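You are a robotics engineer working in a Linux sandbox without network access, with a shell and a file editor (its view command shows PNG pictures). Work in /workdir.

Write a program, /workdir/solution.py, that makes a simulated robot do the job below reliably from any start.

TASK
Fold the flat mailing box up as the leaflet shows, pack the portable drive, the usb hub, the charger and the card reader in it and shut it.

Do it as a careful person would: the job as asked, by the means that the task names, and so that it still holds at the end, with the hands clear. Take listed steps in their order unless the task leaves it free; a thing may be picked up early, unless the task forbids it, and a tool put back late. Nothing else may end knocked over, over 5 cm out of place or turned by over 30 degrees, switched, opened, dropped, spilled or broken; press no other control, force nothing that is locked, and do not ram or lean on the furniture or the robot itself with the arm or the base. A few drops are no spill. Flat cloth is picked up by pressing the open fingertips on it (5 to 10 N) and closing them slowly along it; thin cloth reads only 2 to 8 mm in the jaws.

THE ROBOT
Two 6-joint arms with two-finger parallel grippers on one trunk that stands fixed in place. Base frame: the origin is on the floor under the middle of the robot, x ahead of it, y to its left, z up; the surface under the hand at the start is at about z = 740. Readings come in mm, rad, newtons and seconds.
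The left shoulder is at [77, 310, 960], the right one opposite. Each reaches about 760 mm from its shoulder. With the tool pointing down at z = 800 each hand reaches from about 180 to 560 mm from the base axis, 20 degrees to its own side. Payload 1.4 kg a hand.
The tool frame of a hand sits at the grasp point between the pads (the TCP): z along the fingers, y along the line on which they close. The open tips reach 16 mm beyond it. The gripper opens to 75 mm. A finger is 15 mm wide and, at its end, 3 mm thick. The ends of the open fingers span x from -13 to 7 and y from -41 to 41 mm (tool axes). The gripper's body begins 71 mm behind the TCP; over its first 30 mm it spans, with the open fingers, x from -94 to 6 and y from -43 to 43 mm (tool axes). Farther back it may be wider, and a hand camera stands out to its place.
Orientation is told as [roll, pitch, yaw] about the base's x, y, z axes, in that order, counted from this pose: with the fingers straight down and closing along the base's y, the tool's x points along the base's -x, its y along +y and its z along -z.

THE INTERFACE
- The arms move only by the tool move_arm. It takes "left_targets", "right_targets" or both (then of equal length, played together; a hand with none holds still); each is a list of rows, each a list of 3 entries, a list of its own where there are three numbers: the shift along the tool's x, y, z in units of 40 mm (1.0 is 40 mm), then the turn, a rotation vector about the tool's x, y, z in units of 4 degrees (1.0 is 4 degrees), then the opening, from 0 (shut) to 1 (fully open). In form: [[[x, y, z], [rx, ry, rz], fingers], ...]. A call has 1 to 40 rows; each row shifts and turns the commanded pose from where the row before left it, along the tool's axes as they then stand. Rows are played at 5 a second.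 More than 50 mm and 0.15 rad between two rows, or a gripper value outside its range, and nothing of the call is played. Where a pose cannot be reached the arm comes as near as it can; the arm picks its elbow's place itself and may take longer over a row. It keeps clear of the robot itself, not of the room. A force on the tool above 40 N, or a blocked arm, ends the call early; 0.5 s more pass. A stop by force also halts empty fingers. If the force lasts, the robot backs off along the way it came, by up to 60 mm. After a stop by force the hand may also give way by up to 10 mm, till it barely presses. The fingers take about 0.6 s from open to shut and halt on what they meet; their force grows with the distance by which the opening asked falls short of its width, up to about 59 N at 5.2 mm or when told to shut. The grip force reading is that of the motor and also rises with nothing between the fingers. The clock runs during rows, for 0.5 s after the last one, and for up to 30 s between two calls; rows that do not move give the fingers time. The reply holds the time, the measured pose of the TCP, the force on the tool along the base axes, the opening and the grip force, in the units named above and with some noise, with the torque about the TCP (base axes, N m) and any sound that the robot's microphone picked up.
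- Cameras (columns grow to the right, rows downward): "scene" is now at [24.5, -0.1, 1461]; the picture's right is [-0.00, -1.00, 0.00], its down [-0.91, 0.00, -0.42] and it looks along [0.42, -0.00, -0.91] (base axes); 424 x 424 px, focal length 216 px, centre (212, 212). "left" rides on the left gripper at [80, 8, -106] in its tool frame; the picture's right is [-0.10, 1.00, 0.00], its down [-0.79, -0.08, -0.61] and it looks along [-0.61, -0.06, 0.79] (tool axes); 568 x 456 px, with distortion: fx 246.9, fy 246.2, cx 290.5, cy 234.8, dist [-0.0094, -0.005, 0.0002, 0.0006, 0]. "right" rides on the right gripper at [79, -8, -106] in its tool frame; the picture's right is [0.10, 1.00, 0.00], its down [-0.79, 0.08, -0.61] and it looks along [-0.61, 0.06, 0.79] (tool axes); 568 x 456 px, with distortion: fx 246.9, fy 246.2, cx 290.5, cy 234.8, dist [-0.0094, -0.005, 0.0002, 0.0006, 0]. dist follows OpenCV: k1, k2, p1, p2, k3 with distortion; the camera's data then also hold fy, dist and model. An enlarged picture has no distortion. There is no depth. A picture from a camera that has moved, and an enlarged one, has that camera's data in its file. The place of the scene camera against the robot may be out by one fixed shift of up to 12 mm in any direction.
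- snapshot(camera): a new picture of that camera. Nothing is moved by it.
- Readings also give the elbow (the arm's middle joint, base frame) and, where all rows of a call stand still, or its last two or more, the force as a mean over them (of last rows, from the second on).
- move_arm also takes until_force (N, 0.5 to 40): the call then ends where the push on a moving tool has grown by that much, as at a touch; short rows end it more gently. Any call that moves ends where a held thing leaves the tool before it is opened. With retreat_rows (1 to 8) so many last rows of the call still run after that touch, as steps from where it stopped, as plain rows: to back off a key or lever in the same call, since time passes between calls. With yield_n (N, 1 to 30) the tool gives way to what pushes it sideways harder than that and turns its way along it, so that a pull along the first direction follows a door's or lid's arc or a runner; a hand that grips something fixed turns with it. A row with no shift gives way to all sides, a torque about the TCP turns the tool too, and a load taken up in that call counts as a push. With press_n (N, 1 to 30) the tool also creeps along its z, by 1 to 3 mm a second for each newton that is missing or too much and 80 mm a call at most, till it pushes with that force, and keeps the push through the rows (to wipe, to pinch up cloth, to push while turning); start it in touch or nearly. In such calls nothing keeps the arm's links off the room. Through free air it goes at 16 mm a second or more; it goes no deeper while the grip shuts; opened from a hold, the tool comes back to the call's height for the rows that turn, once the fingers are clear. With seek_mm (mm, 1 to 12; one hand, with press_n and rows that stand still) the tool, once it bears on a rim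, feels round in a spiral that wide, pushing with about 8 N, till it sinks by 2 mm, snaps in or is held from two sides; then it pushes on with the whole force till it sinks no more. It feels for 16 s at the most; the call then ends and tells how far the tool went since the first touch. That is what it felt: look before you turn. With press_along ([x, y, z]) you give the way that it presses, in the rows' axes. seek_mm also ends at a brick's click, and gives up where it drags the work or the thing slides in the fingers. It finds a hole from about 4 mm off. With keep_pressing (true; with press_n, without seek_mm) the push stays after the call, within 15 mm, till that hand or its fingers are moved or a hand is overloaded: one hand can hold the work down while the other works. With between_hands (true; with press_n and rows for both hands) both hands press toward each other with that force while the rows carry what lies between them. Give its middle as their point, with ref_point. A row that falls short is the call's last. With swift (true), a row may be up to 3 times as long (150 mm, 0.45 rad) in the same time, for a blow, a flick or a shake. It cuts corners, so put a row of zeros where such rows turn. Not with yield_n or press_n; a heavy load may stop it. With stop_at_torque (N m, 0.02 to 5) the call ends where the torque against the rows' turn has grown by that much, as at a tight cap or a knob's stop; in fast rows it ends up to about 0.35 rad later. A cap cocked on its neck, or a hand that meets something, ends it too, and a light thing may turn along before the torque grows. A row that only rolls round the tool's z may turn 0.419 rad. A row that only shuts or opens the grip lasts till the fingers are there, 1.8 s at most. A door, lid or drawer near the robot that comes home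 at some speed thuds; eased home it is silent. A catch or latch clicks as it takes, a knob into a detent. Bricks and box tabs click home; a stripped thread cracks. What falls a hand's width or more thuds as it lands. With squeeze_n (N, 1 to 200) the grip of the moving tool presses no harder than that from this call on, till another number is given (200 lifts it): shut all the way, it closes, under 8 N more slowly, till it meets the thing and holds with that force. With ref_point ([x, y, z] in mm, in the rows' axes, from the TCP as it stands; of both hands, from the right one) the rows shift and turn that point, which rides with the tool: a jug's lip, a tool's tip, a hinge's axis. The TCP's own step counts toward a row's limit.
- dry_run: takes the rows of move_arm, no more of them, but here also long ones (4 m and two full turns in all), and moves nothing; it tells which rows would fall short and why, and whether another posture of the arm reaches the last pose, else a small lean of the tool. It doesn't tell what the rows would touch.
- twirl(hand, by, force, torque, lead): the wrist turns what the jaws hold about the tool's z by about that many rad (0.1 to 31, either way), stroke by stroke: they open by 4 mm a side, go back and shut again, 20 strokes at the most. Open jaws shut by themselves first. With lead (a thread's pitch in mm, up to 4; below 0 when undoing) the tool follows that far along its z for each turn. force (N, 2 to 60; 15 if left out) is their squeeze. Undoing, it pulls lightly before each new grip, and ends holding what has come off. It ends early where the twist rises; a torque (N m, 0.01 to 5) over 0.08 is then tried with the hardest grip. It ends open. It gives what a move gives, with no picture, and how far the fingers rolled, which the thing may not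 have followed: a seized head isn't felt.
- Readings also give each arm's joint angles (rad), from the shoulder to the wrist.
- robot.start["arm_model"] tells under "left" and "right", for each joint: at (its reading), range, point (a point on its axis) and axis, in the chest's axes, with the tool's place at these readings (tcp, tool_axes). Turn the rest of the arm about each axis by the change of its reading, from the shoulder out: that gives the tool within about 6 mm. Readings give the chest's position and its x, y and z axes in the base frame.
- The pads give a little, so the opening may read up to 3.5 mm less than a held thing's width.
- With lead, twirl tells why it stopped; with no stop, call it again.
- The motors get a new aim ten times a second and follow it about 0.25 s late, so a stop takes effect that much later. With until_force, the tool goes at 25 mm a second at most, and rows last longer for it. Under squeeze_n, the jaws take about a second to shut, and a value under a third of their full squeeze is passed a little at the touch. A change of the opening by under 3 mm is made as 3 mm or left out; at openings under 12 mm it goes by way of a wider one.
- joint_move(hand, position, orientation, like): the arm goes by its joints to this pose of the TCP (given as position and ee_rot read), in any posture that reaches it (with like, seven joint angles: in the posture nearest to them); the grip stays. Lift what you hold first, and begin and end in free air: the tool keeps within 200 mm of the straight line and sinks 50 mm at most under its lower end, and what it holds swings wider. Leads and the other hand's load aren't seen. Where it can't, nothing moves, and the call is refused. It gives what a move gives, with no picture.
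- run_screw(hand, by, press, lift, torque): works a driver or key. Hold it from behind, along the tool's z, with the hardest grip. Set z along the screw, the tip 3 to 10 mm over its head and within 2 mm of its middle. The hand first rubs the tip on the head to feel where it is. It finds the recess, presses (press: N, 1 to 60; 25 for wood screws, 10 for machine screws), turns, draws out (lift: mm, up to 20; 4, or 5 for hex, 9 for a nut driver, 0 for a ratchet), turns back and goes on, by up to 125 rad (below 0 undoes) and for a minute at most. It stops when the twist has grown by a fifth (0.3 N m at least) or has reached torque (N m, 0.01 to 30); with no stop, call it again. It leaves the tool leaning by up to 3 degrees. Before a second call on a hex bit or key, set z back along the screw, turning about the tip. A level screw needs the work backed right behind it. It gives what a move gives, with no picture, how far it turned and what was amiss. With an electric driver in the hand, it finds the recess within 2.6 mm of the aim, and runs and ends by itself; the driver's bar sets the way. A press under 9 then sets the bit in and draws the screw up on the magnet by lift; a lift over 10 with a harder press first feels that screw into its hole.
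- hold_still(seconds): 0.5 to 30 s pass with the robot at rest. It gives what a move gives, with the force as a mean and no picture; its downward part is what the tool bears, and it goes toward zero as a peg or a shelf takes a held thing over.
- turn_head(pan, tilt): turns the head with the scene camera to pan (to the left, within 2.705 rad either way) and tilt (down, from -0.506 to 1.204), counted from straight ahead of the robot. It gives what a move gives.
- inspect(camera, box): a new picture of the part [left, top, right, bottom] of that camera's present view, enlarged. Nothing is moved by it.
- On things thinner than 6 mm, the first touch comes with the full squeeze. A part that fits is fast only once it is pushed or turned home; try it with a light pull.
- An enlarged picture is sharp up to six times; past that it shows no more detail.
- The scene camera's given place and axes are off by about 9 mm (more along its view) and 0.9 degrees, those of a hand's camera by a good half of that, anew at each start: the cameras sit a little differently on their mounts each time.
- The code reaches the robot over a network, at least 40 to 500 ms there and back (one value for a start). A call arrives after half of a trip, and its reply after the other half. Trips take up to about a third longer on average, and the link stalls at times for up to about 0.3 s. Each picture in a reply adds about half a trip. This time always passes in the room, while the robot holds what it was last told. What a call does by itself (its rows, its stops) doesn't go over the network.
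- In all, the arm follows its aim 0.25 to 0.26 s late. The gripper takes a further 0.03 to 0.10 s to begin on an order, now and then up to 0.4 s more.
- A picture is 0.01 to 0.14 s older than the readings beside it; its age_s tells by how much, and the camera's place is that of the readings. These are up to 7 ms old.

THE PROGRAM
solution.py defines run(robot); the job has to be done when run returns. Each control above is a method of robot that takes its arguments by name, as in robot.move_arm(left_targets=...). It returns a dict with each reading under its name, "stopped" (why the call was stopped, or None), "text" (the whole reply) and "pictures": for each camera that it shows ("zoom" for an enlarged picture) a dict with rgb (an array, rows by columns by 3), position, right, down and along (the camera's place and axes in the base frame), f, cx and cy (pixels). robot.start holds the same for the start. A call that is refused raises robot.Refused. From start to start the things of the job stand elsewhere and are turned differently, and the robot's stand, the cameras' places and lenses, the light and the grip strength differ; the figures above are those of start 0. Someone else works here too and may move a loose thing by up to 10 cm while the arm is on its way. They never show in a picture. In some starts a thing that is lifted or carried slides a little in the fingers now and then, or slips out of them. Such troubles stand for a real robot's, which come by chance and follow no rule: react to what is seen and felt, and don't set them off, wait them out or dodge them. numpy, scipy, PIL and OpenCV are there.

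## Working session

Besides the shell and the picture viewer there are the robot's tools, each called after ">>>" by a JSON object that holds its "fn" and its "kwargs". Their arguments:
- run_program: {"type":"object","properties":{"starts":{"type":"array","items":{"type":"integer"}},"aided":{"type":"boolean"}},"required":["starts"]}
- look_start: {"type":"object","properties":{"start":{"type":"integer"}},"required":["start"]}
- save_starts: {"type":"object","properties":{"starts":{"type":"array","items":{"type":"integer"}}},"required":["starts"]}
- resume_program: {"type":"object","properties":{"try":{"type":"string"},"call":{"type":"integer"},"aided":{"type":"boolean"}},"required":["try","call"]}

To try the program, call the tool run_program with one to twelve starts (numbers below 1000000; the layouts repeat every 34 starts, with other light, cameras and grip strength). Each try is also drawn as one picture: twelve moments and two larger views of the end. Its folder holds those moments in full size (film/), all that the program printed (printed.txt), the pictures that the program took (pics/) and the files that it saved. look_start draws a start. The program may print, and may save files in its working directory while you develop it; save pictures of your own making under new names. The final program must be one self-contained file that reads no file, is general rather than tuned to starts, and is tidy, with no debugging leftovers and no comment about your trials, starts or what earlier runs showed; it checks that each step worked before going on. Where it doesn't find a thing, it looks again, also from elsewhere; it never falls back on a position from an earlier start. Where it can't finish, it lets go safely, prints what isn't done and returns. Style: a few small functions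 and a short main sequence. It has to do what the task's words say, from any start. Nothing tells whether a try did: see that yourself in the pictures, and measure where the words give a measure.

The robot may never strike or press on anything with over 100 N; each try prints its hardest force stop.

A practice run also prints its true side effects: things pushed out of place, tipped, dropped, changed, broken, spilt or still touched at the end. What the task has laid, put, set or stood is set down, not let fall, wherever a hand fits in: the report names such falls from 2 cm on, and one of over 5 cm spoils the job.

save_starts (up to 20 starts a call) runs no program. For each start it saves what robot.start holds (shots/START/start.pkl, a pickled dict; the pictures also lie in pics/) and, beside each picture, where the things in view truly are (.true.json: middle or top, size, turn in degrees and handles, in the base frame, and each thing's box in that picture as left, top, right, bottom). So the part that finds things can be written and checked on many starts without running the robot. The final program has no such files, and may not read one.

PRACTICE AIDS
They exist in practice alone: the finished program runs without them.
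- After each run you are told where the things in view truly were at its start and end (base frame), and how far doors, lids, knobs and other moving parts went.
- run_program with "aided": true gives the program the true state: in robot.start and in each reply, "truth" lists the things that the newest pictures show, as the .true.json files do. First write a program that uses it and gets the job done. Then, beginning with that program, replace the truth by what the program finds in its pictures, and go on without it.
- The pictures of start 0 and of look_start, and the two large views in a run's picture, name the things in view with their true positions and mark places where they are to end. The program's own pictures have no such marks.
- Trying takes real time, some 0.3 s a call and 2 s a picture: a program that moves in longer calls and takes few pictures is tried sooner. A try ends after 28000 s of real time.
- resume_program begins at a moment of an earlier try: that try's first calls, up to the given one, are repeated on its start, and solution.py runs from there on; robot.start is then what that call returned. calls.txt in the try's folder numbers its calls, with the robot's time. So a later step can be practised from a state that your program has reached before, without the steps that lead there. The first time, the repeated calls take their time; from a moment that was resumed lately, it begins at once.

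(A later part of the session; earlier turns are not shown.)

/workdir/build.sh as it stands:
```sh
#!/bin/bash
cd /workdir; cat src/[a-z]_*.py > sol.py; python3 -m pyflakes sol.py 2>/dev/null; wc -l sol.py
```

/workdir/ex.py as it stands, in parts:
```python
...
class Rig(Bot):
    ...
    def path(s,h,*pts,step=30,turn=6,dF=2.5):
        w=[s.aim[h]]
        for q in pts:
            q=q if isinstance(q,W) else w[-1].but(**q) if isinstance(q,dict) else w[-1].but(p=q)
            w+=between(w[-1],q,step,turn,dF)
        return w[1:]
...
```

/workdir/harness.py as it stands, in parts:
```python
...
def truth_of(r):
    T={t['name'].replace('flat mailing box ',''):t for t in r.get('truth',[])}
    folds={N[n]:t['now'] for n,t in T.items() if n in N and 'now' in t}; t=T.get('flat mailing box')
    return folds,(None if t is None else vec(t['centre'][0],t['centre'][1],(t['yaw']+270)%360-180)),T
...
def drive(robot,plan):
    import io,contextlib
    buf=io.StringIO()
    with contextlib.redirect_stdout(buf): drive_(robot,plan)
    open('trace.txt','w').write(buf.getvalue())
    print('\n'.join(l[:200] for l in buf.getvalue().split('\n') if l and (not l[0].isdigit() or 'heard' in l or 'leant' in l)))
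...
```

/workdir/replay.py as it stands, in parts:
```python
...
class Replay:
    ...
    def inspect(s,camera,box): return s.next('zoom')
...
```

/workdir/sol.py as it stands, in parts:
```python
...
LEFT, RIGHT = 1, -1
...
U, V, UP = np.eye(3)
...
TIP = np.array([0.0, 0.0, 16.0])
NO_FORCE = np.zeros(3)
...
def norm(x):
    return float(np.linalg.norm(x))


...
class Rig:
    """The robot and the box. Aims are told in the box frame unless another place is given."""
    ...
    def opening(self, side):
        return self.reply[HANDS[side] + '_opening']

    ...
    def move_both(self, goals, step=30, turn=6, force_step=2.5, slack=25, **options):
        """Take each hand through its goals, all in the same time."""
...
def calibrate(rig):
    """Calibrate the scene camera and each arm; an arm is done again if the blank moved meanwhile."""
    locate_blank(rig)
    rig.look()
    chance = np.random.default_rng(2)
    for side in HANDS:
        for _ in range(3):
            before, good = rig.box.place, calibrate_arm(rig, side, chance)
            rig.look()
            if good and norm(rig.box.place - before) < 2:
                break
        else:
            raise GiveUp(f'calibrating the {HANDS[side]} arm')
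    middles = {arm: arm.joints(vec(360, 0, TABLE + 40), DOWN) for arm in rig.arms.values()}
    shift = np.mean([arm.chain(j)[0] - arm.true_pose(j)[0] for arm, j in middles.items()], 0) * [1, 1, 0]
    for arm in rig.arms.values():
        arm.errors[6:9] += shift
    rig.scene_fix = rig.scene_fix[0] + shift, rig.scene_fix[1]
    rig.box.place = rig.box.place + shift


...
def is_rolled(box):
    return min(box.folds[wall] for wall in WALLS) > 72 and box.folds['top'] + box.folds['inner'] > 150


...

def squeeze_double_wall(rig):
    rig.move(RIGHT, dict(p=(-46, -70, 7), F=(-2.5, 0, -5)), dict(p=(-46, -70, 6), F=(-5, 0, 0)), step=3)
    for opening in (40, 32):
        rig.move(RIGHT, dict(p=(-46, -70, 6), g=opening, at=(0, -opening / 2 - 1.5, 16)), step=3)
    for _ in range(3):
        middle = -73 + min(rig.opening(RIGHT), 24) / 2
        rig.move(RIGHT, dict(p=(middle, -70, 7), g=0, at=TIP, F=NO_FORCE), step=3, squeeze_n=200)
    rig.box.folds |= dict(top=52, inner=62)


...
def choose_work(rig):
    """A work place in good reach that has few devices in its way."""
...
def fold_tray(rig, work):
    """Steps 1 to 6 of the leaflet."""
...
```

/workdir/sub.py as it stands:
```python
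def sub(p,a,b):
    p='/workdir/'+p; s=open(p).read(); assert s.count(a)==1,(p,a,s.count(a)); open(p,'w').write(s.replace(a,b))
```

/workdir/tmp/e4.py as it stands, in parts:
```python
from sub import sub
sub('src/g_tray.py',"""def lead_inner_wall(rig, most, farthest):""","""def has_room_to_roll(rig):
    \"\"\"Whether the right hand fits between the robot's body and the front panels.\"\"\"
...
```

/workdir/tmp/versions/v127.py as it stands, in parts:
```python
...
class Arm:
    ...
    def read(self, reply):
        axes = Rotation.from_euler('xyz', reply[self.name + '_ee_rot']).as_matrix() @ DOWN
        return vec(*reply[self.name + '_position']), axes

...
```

View /workdir/tmp/f68.png

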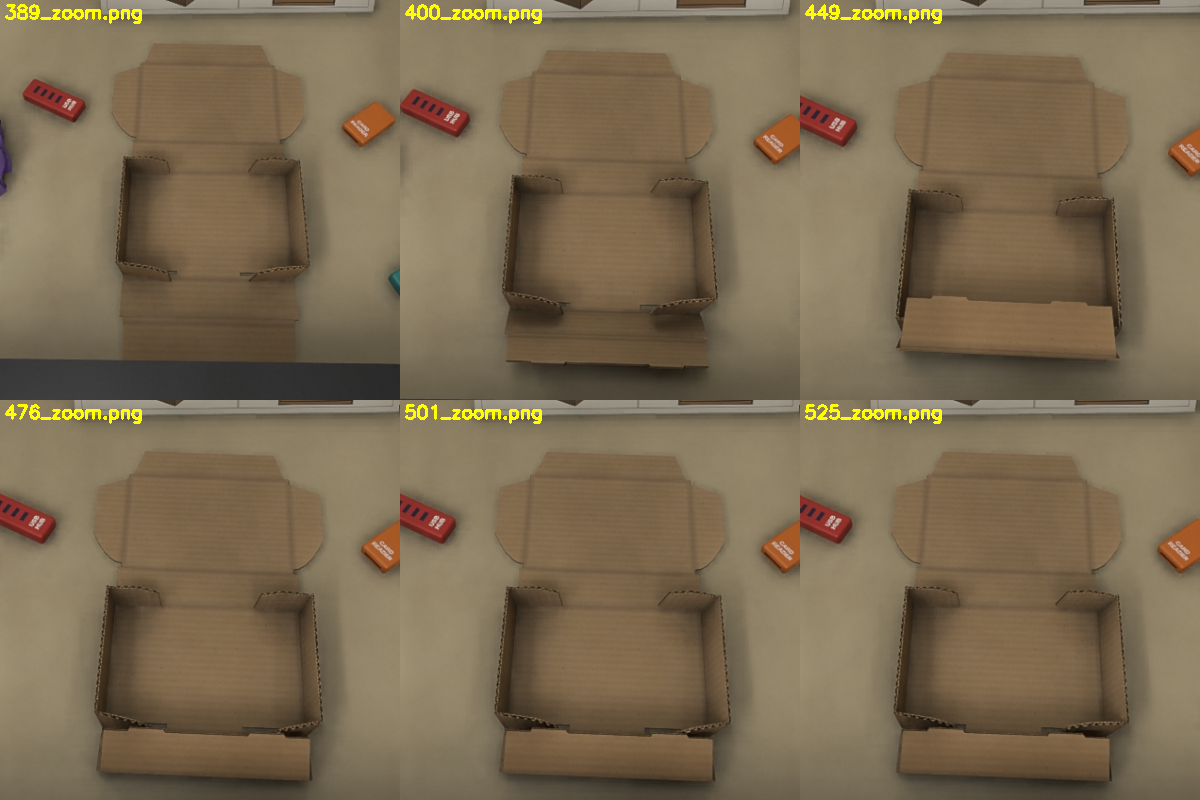

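View /workdir/tmp/ends.png

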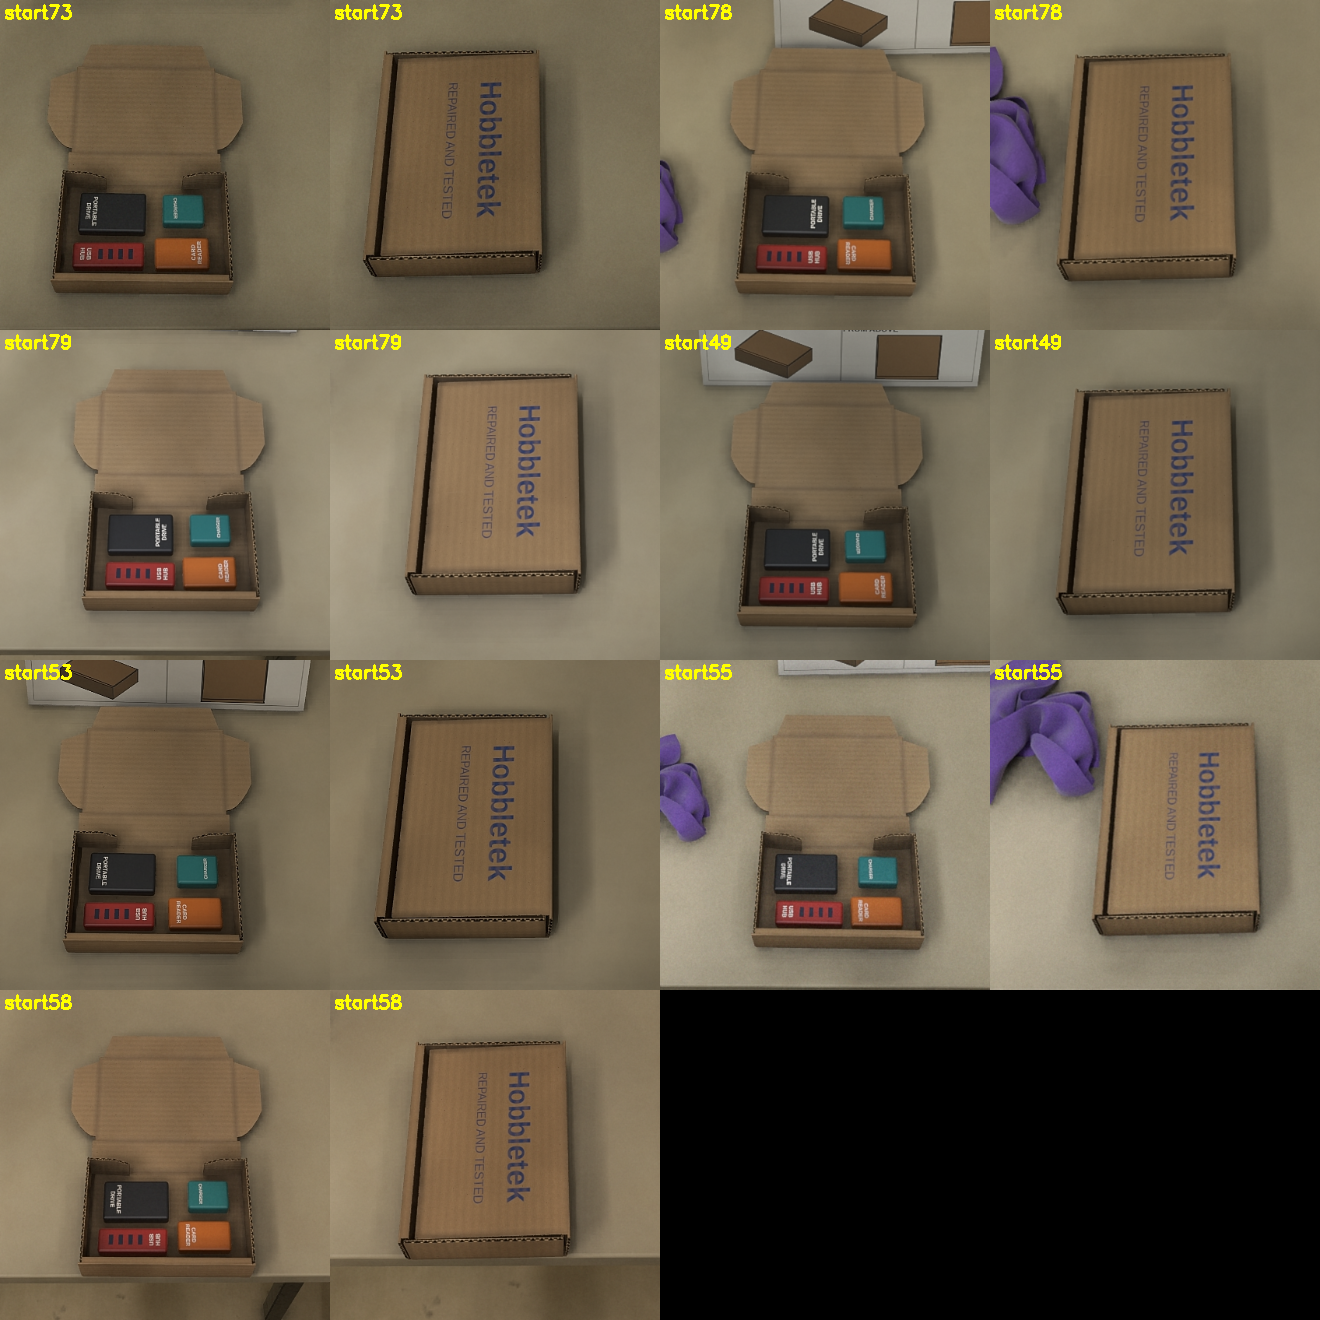

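```bash
cd /workdir; cat > tmp/e5.py <<'EOF'
from sub import sub
sub('src/g_tray.py',"""def squeeze_double_wall(rig):
""",'''def squeeze_double_wall(rig):
    """The jaws may shove the box against the holding hand; that hand then gives way, and they go on shutting."""
    def shut():
        middle = -73 + min(rig.opening(RIGHT), 24) / 2
        rig.move(RIGHT, dict(p=(middle, -70, 7), g=0, at=TIP, F=NO_FORCE), step=3, squeeze_n=200)

''')
sub('src/g_tray.py',"""    for _ in range(3):
        middle = -73 + min(rig.opening(RIGHT), 24) / 2
        rig.move(RIGHT, dict(p=(middle, -70, 7), g=0, at=TIP, F=NO_FORCE), step=3, squeeze_n=200)
""","""    for _ in range(2):
        with suppress(Trouble):
            shut()
    shut()
""")
EOF
PYTHONPATH=/workdir python3 tmp/e5.py; ./build.sh; awk 'length>120' sol.py; diff tmp/versions/v127.py sol.py
cat > solution.py <<'EOF'
import sys; sys.path.insert(0,'/workdir')
from harness import *
class Done(Exception): pass
def plan(rig):
    natural=norm(truth_of(rig.robot.start)[1][:2]-(350,-32))<3
    todo=[not natural]; _move=Rig.move
    def move(rig,side,*goals,**o):
        if todo[0] and inspect.stack(0)[1].function=='shut':
            todo[0]=False; print('INJECT')
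            return rig.move_both({RIGHT:goals,LEFT:[dict(F=-48*UP)]*2},force_step=30,**o)
        return _move(rig,side,*goals,**o)
    Rig.move=move
    def stop(rig): raise Done
    _clear=sol.clear_way
    def clear(rig,*a,**k):
        if is_rolled(rig.box): print('ROLLED'); raise Done
        return _clear(rig,*a,**k)
    sol.clear_way=clear
    calibrate(rig)
    fold_tray(rig,choose_work(rig))
def run(robot): drive(robot,plan)
EOF
```

```text
1990 sol.py
1326a1327,1331
>     """The jaws may shove the box against the holding hand; that hand then gives way, and they go on shutting."""
>     def shut():
>         middle = -73 + min(rig.opening(RIGHT), 24) / 2
>         rig.move(RIGHT, dict(p=(middle, -70, 7), g=0, at=TIP, F=NO_FORCE), step=3, squeeze_n=200)
> 
1330,1332c1335,1338
<     for _ in range(3):
<         middle = -73 + min(rig.opening(RIGHT), 24) / 2
<         rig.move(RIGHT, dict(p=(middle, -70, 7), g=0, at=TIP, F=NO_FORCE), step=3, squeeze_n=200)
---
>     for _ in range(2):
>         with suppress(Trouble):
>             shut()
>     shut()
```

>>> {"fn": "run_program", "kwargs": {"starts": [68,58,73,31], "aided": true}}

```text
start 68: the program ran to its end; ended at 546 s after 425 calls; force stops 0; side effects: none; picture: runs/129_start68/film.png
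truly, at the start (base frame, mm): flat mailing box middle [350.0, -32.0, 741.0], turned -90.0 degrees; portable drive middle [295.0, 263.0, 748.0], turned -107.0 degrees; flat mailing box inside top [352.0, -32.0, 743.0], turned -90.0 degrees; usb hub middle [529.0, 177.0, 749.0], turned -27.0 degrees; charger middle [278.0, -281.0, 750.0], turned 28.0 degrees; card reader middle [498.0, -258.0, 748.0], turned -143.0 degrees; flat mailing box left side middle [351.0, 92.0, 741.0], turned to 0.0 degrees (shut 90.0, open 0.0); flat mailing box left front ear middle [254.0, 92.0, 741.0], turned to -0.0 degrees (shut 90.0, open 0.0); flat mailing box right side middle [350.0, -156.0, 741.0], turned to 0.0 degrees (shut 90.0, open 0.0); flat mailing box right front ear middle [253.0, -156.0, 741.0], turned to -0.0 degrees (shut 90.0, open 0.0); flat mailing box left back ear middle [444.0, 92.0, 741.0], turned to 0.0 degrees (shut 90.0, open 0.0); flat mailing box front wall middle [256.0, -32.0, 741.0], turned to -0.0 degrees (shut 90.0, open 0.0); flat mailing box wall top middle [230.0, -32.0, 741.0], turned to -0.0 degrees (shut 90.0, open 0.0); flat mailing box right back ear middle [444.0, -156.0, 741.0], turned to 0.0 degrees (shut 90.0, open 0.0); flat mailing box inner wall middle [205.0, -32.0, 741.0], turned to 0.0 degrees (shut 90.0, open 0.0); flat mailing box back wall middle [445.0, -32.0, 741.0], turned to -0.0 degrees (shut 90.0, open 0.0)
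truly, at the end (base frame, mm): flat mailing box middle [349.0, -36.0, 742.0], turned -90.0 degrees; portable drive middle [295.0, 263.0, 748.0], turned -107.0 degrees; flat mailing box inside top [351.0, -36.0, 743.0], turned -90.0 degrees; usb hub middle [529.0, 177.0, 749.0], turned -27.0 degrees; charger middle [278.0, -281.0, 750.0], turned 28.0 degrees; card reader middle [498.0, -258.0, 748.0], turned -143.0 degrees; key brush middle [245.0, 445.0, 781.0], turned -90.0 degrees; air bulb middle [245.0, 385.0, 784.0], turned -90.0 degrees; lens pen middle [245.0, 505.0, 773.0], turned -90.0 degrees; purple cloth middle [446.0, 296.0, 760.0], its own corners [[392.0, 222.0, 742.0], [460.0, 269.0, 741.0], [571.0, 291.0, 741.0], [341.0, 377.0, 741.0]], 31% lying open; kit tray middle [426.0, 540.0, 753.0], turned -90.0 degrees; flat mailing box right side middle [350.0, -138.0, 764.0], turned to 89.6 degrees (shut 90.0, open 0.0); flat mailing box right front ear middle [281.0, -110.0, 764.0], turned to 89.6 degrees (shut 90.0, open 0.0); flat mailing box right back ear middle [417.0, -112.0, 764.0], turned to 91.0 degrees (shut 90.0, open 0.0); flat mailing box wall top middle [281.0, -36.0, 786.0], turned to 91.4 degrees (shut 90.0, open 0.0); flat mailing box left side middle [348.0, 66.0, 764.0], turned to 89.6 degrees (shut 90.0, open 0.0)
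truly, parts that move: flat mailing box left side turns from 90 (shut) to 0 (open) degrees: 0 at the start, 0 to 157.3 on the way, 89.6 at the end; flat mailing box left front ear turns from 90 (shut) to 0 (open) degrees: -0 at the start, -62.6 to 155.4 on the way, 89.6 at the end; flat mailing box right side turns from 90 (shut) to 0 (open) degrees: 0 at the start, 0 to 151.3 on the way, 89.6 at the end; flat mailing box right front ear turns from 90 (shut) to 0 (open) degrees: -0 at the start, -41.7 to 153.7 on the way, 89.6 at the end; flat mailing box left back ear turns from 90 (shut) to 0 (open) degrees: 0 at the start, -62.6 to 172.1 on the way, 92.1 at the end; flat mailing box front wall turns from 90 (shut) to 0 (open) degrees: -0 at the start, -0 to 99.1 on the way, 89.4 at the end; flat mailing box wall top turns from 90 (shut) to 0 (open) degrees: -0 at the start, -0 to 94.2 on the way, 91.4 at the end; flat mailing box right back ear turns from 90 (shut) to 0 (open) degrees: 0 at the start, -41.6 to 172 on the way, 91 at the end
413 roll_front:1355 r[-69 -69 3] lag[0 -1 4] F[1 1 11] o8.9   heard: click, click
ROLLED
ENDED Done() [('plan', 20), ('fold_tray', 1942), ('clear', 16)]
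end t=546 calls=425 real=789 cpu=27

start 58: the program ran to its end; ended at 588 s after 350 calls; force stops 0; side effects: none; picture: runs/129_start58/film.png
truly, at the start (base frame, mm): flat mailing box middle [476.0, -10.0, 741.0], turned -92.0 degrees; portable drive middle [374.0, 193.0, 748.0], turned -95.0 degrees; flat mailing box inside top [478.0, -10.0, 743.0], turned -92.0 degrees; usb hub middle [577.0, 198.0, 749.0], turned 13.0 degrees; charger middle [350.0, -266.0, 750.0], turned -161.0 degrees; card reader middle [481.0, -263.0, 748.0], turned 177.0 degrees; flat mailing box left front ear middle [383.0, 117.0, 741.0], turned to -0.0 degrees (shut 90.0, open 0.0); flat mailing box right front ear middle [376.0, -131.0, 741.0], turned to -0.0 degrees (shut 90.0, open 0.0); flat mailing box inner wall middle [331.0, -6.0, 741.0], turned to 0.0 degrees (shut 90.0, open 0.0); flat mailing box wall top middle [356.0, -7.0, 741.0], turned to -0.0 degrees (shut 90.0, open 0.0); flat mailing box front wall middle [382.0, -7.0, 741.0], turned to -0.0 degrees (shut 90.0, open 0.0); flat mailing box left side middle [480.0, 114.0, 741.0], turned to 0.0 degrees (shut 90.0, open 0.0); flat mailing box right side middle [473.0, -134.0, 741.0], turned to 0.0 degrees (shut 90.0, open 0.0); flat mailing box right back ear middle [567.0, -136.0, 741.0], turned to 0.0 degrees (shut 90.0, open 0.0); flat mailing box left back ear middle [573.0, 112.0, 741.0], turned to 0.0 degrees (shut 90.0, open 0.0); flat mailing box back wall middle [571.0, -12.0, 741.0], turned to -0.0 degrees (shut 90.0, open 0.0)
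truly, at the end (base frame, mm): flat mailing box middle [390.0, -45.0, 742.0], turned -87.0 degrees; portable drive middle [374.0, 193.0, 748.0], turned -95.0 degrees; flat mailing box inside top [392.0, -45.0, 743.0], turned -87.0 degrees; usb hub middle [577.0, 198.0, 749.0], turned 13.0 degrees; charger middle [350.0, -266.0, 750.0], turned -161.0 degrees; card reader middle [481.0, -263.0, 748.0], turned 177.0 degrees; air bulb middle [345.0, 435.0, 784.0], turned -90.0 degrees; key brush middle [345.0, 495.0, 781.0], turned -90.0 degrees; flat mailing box right front ear middle [325.0, -121.0, 764.0], turned to 89.6 degrees (shut 90.0, open 0.0); flat mailing box right side middle [395.0, -147.0, 764.0], turned to 89.7 degrees (shut 90.0, open 0.0); purple cloth middle [546.0, 346.0, 760.0], its own corners [[492.0, 272.0, 742.0], [560.0, 320.0, 741.0], [671.0, 341.0, 741.0], [440.0, 428.0, 741.0]], 31% lying open; supply tester middle [270.0, -710.0, 751.0], turned -176.0 degrees; flat mailing box wall top middle [322.0, -48.0, 786.0], turned to 92.7 degrees (shut 90.0, open 0.0); flat mailing box right back ear middle [461.0, -118.0, 764.0], turned to 92.9 degrees (shut 90.0, open 0.0); flat mailing box front wall middle [318.0, -49.0, 764.0], turned to 89.4 degrees (shut 90.0, open 0.0); flat mailing box inner wall middle [325.0, -48.0, 764.0], turned to 86.4 degrees (shut 90.0, open 0.0)
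truly, parts that move: flat mailing box left front ear turns from 90 (shut) to 0 (open) degrees: -0 at the start, -37 to 157.1 on the way, 89.6 at the end; flat mailing box right front ear turns from 90 (shut) to 0 (open) degrees: -0 at the start, -33.4 to 153.2 on the way, 89.6 at the end; flat mailing box inner wall turns from 90 (shut) to 0 (open) degrees: 0 at the start, 0 to 111.3 on the way, 86.4 at the end; flat mailing box wall top turns from 90 (shut) to 0 (open) degrees: -0 at the start, -0 to 98.6 on the way, 92.7 at the end; flat mailing box front wall turns from 90 (shut) to 0 (open) degrees: -0 at the start, -0 to 102.3 on the way, 89.4 at the end; flat mailing box left side turns from 90 (shut) to 0 (open) degrees: 0 at the start, 0 to 150 on the way, 89.7 at the end; flat mailing box right side turns from 90 (shut) to 0 (open) degrees: 0 at the start, 0 to 148.9 on the way, 89.7 at the end; flat mailing box right back ear turns from 90 (shut) to 0 (open) degrees: 0 at the start, -33.4 to 172 on the way, 92.9 at the end
INJECT
   TROUBLE in play: stopped in row 4 (left hand): the arm was blocked; the commanded pose is now the measured one
337 roll_front:1355 r[-69 -64 6] lag[0 -6 1] F[-1 0 11] o9.0 IW=97 WT=83 @390,-44,3 tilt1  heard: click, click
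ROLLED
ENDED Done() [('plan', 20), ('fold_tray', 1942), ('clear', 16)]
end t=588 calls=350 real=833 cpu=27

start 73: the program ran to its end; ended at 921 s after 505 calls; force stops 1, the hardest at 40 N; side effects: none; picture: runs/129_start73/film.png
truly, at the start (base frame, mm): flat mailing box middle [388.0, -51.0, 741.0], turned -98.0 degrees; portable drive middle [416.0, 201.0, 748.0], turned -176.0 degrees; flat mailing box inside top [389.0, -51.0, 743.0], turned -98.0 degrees; usb hub middle [665.0, 155.0, 749.0], turned -63.0 degrees; charger middle [440.0, -249.0, 750.0], turned 108.0 degrees; card reader middle [304.0, -256.0, 748.0], turned 10.0 degrees; key brush middle [295.0, 495.0, 781.0], turned -90.0 degrees; air bulb middle [295.0, 435.0, 784.0], turned -90.0 degrees; lens pen middle [295.0, 555.0, 773.0], turned -90.0 degrees; flat mailing box right side middle [371.0, -174.0, 741.0], turned to 0.0 degrees (shut 90.0, open 0.0); flat mailing box right front ear middle [276.0, -161.0, 741.0], turned to -0.0 degrees (shut 90.0, open 0.0); flat mailing box right back ear middle [464.0, -186.0, 741.0], turned to 0.0 degrees (shut 90.0, open 0.0); purple cloth middle [496.0, 346.0, 760.0], its own corners [[442.0, 272.0, 742.0], [510.0, 319.0, 741.0], [621.0, 341.0, 741.0], [391.0, 427.0, 741.0]], 31% lying open; flat mailing box front wall middle [294.0, -39.0, 741.0], turned to -0.0 degrees (shut 90.0, open 0.0); flat mailing box wall top middle [269.0, -35.0, 741.0], turned to -0.0 degrees (shut 90.0, open 0.0); flat mailing box inner wall middle [243.0, -32.0, 741.0], turned to -0.0 degrees (shut 90.0, open 0.0)
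truly, at the end (base frame, mm): flat mailing box middle [388.0, -9.0, 741.0], turned -86.0 degrees; portable drive middle [416.0, 201.0, 748.0], turned -176.0 degrees; flat mailing box inside top [390.0, -9.0, 743.0], turned -86.0 degrees; usb hub middle [548.0, 189.0, 749.0], turned -63.0 degrees; charger middle [440.0, -249.0, 750.0], turned 108.0 degrees; card reader middle [304.0, -256.0, 748.0], turned 10.0 degrees; air bulb middle [295.0, 435.0, 784.0], turned -90.0 degrees; key brush middle [295.0, 495.0, 781.0], turned -90.0 degrees; lens pen middle [295.0, 555.0, 773.0], turned -90.0 degrees; purple cloth middle [496.0, 346.0, 760.0], its own corners [[442.0, 272.0, 742.0], [510.0, 319.0, 741.0], [621.0, 341.0, 741.0], [391.0, 427.0, 741.0]], 31% lying open; flat mailing box left side middle [381.0, 93.0, 764.0], turned to 89.8 degrees (shut 90.0, open 0.0); supply tester middle [220.0, -710.0, 751.0], turned -176.0 degrees; flat mailing box right side middle [395.0, -110.0, 764.0], turned to 89.8 degrees (shut 90.0, open 0.0); kit tray middle [476.0, 590.0, 753.0], turned -90.0 degrees; wide supply plug middle [76.0, -706.0, 745.0], turned 165.0 degrees; flat mailing box left back ear middle [449.0, 72.0, 764.0], turned to 93.0 degrees (shut 90.0, open 0.0)
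truly, parts that move: flat mailing box right side turns from 90 (shut) to 0 (open) degrees: 0 at the start, 0 to 157 on the way, 89.8 at the end; flat mailing box right front ear turns from 90 (shut) to 0 (open) degrees: -0 at the start, -61.8 to 151.1 on the way, 89.6 at the end; flat mailing box right back ear turns from 90 (shut) to 0 (open) degrees: 0 at the start, -61.7 to 172 on the way, 92.5 at the end; flat mailing box front wall turns from 90 (shut) to 0 (open) degrees: -0 at the start, -0 to 96.9 on the way, 89.4 at the end; flat mailing box wall top turns from 90 (shut) to 0 (open) degrees: -0 at the start, -0 to 98.5 on the way, 93 at the end; flat mailing box inner wall turns from 90 (shut) to 0 (open) degrees: -0 at the start, -0 to 111.6 on the way, 86.1 at the end; flat mailing box left front ear turns from 90 (shut) to 0 (open) degrees: -0 at the start, -36.5 to 156.9 on the way, 89.6 at the end; flat mailing box left side turns from 90 (shut) to 0 (open) degrees: 0 at the start, 0 to 149.8 on the way, 89.8 at the end
INJECT
   TROUBLE in play: stopped in row 4 (left hand): the arm was blocked; the commanded pose is now the measured one
344 roll_front:1355 r[-61 -64 4] lag[-8 -6 3] F[-2 -1 14] o9.4 IW=100 WT=80 @398,-32,2 tilt1  heard: click, click
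   TROUBLE in play: stopped in row 1 (left hand): the force on the tool passed its limit at 40 N (the readings are from after the stop); the commanded pose is now the measured one
rolling the inner wall over: stopped in row 1 (left hand): the force on the tool passed its limit at 40 N (the readings are from after the stop); the commanded pose is now the measured one
   TROUBLE in play: stopped in row 5 (right hand): the force on the tool changed by as much as was asked; the commanded pose now lies on the row's line, as far along as the tool got
ENDED GiveUp('rolling the inner wall over') [('plan', 20), ('fold_tray', 1940), ('ensure', 1903)]
end t=920 calls=505 real=1308 cpu=33

start 31: the program ran to its end; ended at 543 s after 339 calls; force stops 1, the hardest at 45 N; side effects: none; picture: runs/129_start31/film.png
truly, at the start (base frame, mm): flat mailing box middle [445.0, -9.0, 741.0], turned -83.0 degrees; portable drive middle [364.0, 215.0, 748.0], turned -160.0 degrees; flat mailing box inside top [447.0, -9.0, 743.0], turned -83.0 degrees; usb hub middle [547.0, 220.0, 749.0], turned -33.0 degrees; charger middle [361.0, -263.0, 750.0], turned -117.0 degrees; card reader middle [588.0, -230.0, 748.0], turned 29.0 degrees; flat mailing box right front ear middle [364.0, -143.0, 741.0], turned to -0.0 degrees (shut 90.0, open 0.0); flat mailing box left front ear middle [334.0, 103.0, 741.0], turned to -0.0 degrees (shut 90.0, open 0.0); flat mailing box inner wall middle [301.0, -26.0, 741.0], turned to -0.0 degrees (shut 90.0, open 0.0); flat mailing box wall top middle [326.0, -23.0, 741.0], turned to -0.0 degrees (shut 90.0, open 0.0); flat mailing box left side middle [430.0, 115.0, 741.0], turned to 0.0 degrees (shut 90.0, open 0.0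); flat mailing box front wall middle [351.0, -20.0, 741.0], turned to -0.0 degrees (shut 90.0, open 0.0); flat mailing box right side middle [460.0, -132.0, 741.0], turned to 0.0 degrees (shut 90.0, open 0.0); flat mailing box left back ear middle [523.0, 125.0, 741.0], turned to 0.0 degrees (shut 90.0, open 0.0); flat mailing box right back ear middle [553.0, -121.0, 741.0], turned to 0.0 degrees (shut 90.0, open 0.0); air bulb middle [345.0, 435.0, 784.0], turned -90.0 degrees
truly, at the end (base frame, mm): flat mailing box middle [393.0, 3.0, 742.0], turned -89.0 degrees; portable drive middle [364.0, 215.0, 748.0], turned -160.0 degrees; flat mailing box inside top [395.0, 3.0, 743.0], turned -89.0 degrees; usb hub middle [547.0, 220.0, 749.0], turned -33.0 degrees; charger middle [361.0, -263.0, 750.0], turned -117.0 degrees; card reader middle [588.0, -230.0, 748.0], turned 29.0 degrees; air bulb middle [345.0, 435.0, 784.0], turned -90.0 degrees; key brush middle [345.0, 495.0, 781.0], turned -90.0 degrees; purple cloth middle [546.0, 346.0, 760.0], its own corners [[492.0, 272.0, 742.0], [560.0, 319.0, 741.0], [671.0, 341.0, 741.0], [441.0, 427.0, 741.0]], 31% lying open; flat mailing box right side middle [395.0, -99.0, 764.0], turned to 89.7 degrees (shut 90.0, open 0.0); flat mailing box right front ear middle [326.0, -72.0, 764.0], turned to 89.6 degrees (shut 90.0, open 0.0); flat mailing box left side middle [391.0, 104.0, 764.0], turned to 89.7 degrees (shut 90.0, open 0.0); flat mailing box left front ear middle [323.0, 74.0, 764.0], turned to 89.6 degrees (shut 90.0, open 0.0); supply tester middle [270.0, -710.0, 751.0], turned -176.0 degrees; wide supply plug middle [126.0, -706.0, 745.0], turned 165.0 degrees; screwdriver middle [35.0, -710.0, 751.0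], turned -178.0 degrees
truly, parts that move: flat mailing box right front ear turns from 90 (shut) to 0 (open) degrees: -0 at the start, -36.7 to 154.6 on the way, 89.6 at the end; flat mailing box left front ear turns from 90 (shut) to 0 (open) degrees: -0 at the start, -42.6 to 154 on the way, 89.6 at the end; flat mailing box inner wall turns from 90 (shut) to 0 (open) degrees: -0 at the start, -0 to 111 on the way, 86.6 at the end; flat mailing box wall top turns from 90 (shut) to 0 (open) degrees: -0 at the start, -0 to 98.8 on the way, 92.5 at the end; flat mailing box left side turns from 90 (shut) to 0 (open) degrees: 0 at the start, 0 to 151.6 on the way, 89.7 at the end; flat mailing box front wall turns from 90 (shut) to 0 (open) degrees: -0 at the start, -0 to 100.2 on the way, 89.4 at the end; flat mailing box right side turns from 90 (shut) to 0 (open) degrees: 0 at the start, 0 to 149.9 on the way, 89.7 at the end; flat mailing box left back ear turns from 90 (shut) to 0 (open) degrees: 0 at the start, -42.6 to 172.1 on the way, 88.6 at the end
INJECT
   TROUBLE in play: stopped in row 4 (left hand): the force on the tool passed its limit at 45 N (the readings are from after the stop); the commanded pose is now the measured one
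326 roll_front:1355 r[-68 -65 5] lag[-1 -5 2] F[1 1 16] o9.0 IW=91 WT=90  heard: click, click
ROLLED
ENDED Done() [('plan', 20), ('fold_tray', 1942), ('clear', 16)]
end t=543 calls=339 real=785 cpu=26
```

```bash
cd /workdir && cp tmp/versions/v127.py solution.py && cmp tmp/versions/v127.py solution.py && echo same && wc -l solution.py && python -c "import ast;ast.parse(open('solution.py').read());print('parses')" && grep -nE "open\(|truth|pickle|np\.load|imwrite|np\.save|TODO|DEBUG|debug" solution.py; sed -n 1,30p solution.py; tail -60 solution.py
```

```text
same
1984 solution.py
parses
"""Fold the flat mailing box as the leaflet shows, pack the four devices in it and shut it.

Lengths are in mm, forces in N and angles in degrees (joint angles in rad). The box frame has its
origin on the table under the middle of the base panel, u towards the lid, v to the left and z up.
A hand, and the side of the box that it works on, is named by the sign of v.
"""
import itertools
from contextlib import suppress
from dataclasses import dataclass, field, replace
from functools import cached_property, lru_cache

import cv2
import numpy as np
from scipy.ndimage import convolve1d, map_coordinates, maximum_filter1d, minimum_filter1d
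from scipy.optimize import least_squares
from scipy.spatial import cKDTree
from scipy.spatial.transform import Rotation

LEFT, RIGHT = 1, -1
HANDS = {LEFT: 'left', RIGHT: 'right'}
TABLE = 740.0
CARD = 2.6
U, V, UP = np.eye(3)
DOWN = np.diag([-1.0, 1.0, -1.0])
TIP = np.array([0.0, 0.0, 16.0])
NO_FORCE = np.zeros(3)


class Trouble(Exception):
    """A step did not go as planned; the hands let go and the robot looks again."""
        keep_at(rig, work.place)
    for side in HANDS:
        ears = [('front ear', side), ('back ear', side)]
        ensure(rig, 'folding the ears in', lambda: all(ear_is_in(box, *ear) for ear in ears),
               lambda: fold_ears(rig, side), [*ears, ('side', side)])
        keep_at(rig, work.place)
    ensure(rig, 'folding the front wall up', lambda: folds['front'] > 18, lambda: raise_front(rig), ['front'])
    keep_at(rig, work.place)
    ensure(rig, 'making room for the hand', lambda: has_room_to_roll(rig), lambda: slide_box(rig, box.place + 16 * U))
    ensure(rig, 'rolling the inner wall over', lambda: is_rolled(box), lambda: roll_front(rig), WALLS)
    folds |= TRAY
    clear_way(rig, work)
    ensure(rig, 'folding the back wall up', lambda: folds['back'] > 28, lambda: raise_back(rig), ['back', 'lid'])


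def pack(rig):
    """Put the devices in the box, till a picture shows them all inside and out of the flaps' way."""
    tries, place = dict.fromkeys(DEVICES, 0), rig.box.place.copy()
    while True:
        if not is_at(rig.box, place, 35, 15):
            keep_at(rig, place)
        table = Table(rig)
        left = [device for device, place in table.places.items()
                if not is_inside(rig.box, device, place, CLEAR_OF_FLAPS if tries[device] < 5 else WITHIN_WALLS)]
        if not left:
            return
        device = min(left, key=lambda device: tries[device] // 3)
        if tries[device] == 9:
            raise GiveUp('packing the ' + ' and the '.join(device.name for device in left))
        Move(rig, table, device, tries[device]).make(slots(rig.box, device, table.places[device]))
        tries[device] += 1


def shut_box(rig):
    """Steps 7 and 8 of the leaflet; for the tuck, the lid is turned to the right, with table to spare beyond it."""
    folds, turned = rig.box.folds, vec(380, max(60, Table(rig).edge + 320), -90)
    keep_at(rig, ROOMY)
    ensure(rig, 'laying the lid back', lambda: folds['back'] < 22, lambda: lay_lid_back(rig), ['back', 'lid'])
    for side in HANDS:
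        ensure(rig, 'folding the lid wings', lambda: folds['wing', side] > 86, lambda: fold_wing(rig, side),
               [('wing', side), 'back'])
    keep_at(rig, TURNING, turned)
    ensure(rig, 'folding the tuck flap', lambda: folds['tuck'] > 36, lambda: fold_tuck(rig), ['tuck', 'back'])
    ensure(rig, 'shutting the lid', lambda: lid_angle(rig.box) > 176, lambda: close_box(rig), ['back', 'lid'], 5)


def run(robot):
    rig = Rig(robot)
    stages = {'finding the box': lambda: calibrate(rig),
              'folding the tray': lambda: fold_tray(rig, choose_work(rig)),
              'packing the devices': lambda: pack(rig),
              'shutting the box': lambda: shut_box(rig)}
    for done, stage in enumerate(stages.values()):
        try:
            stage()
        except Exception as reason:
            print(f'Gave up at: {reason}. Not done: {", ".join(list(stages)[done:])}.')
            rig.let_go()
            return
    print('The box is folded, packed and shut.')
```

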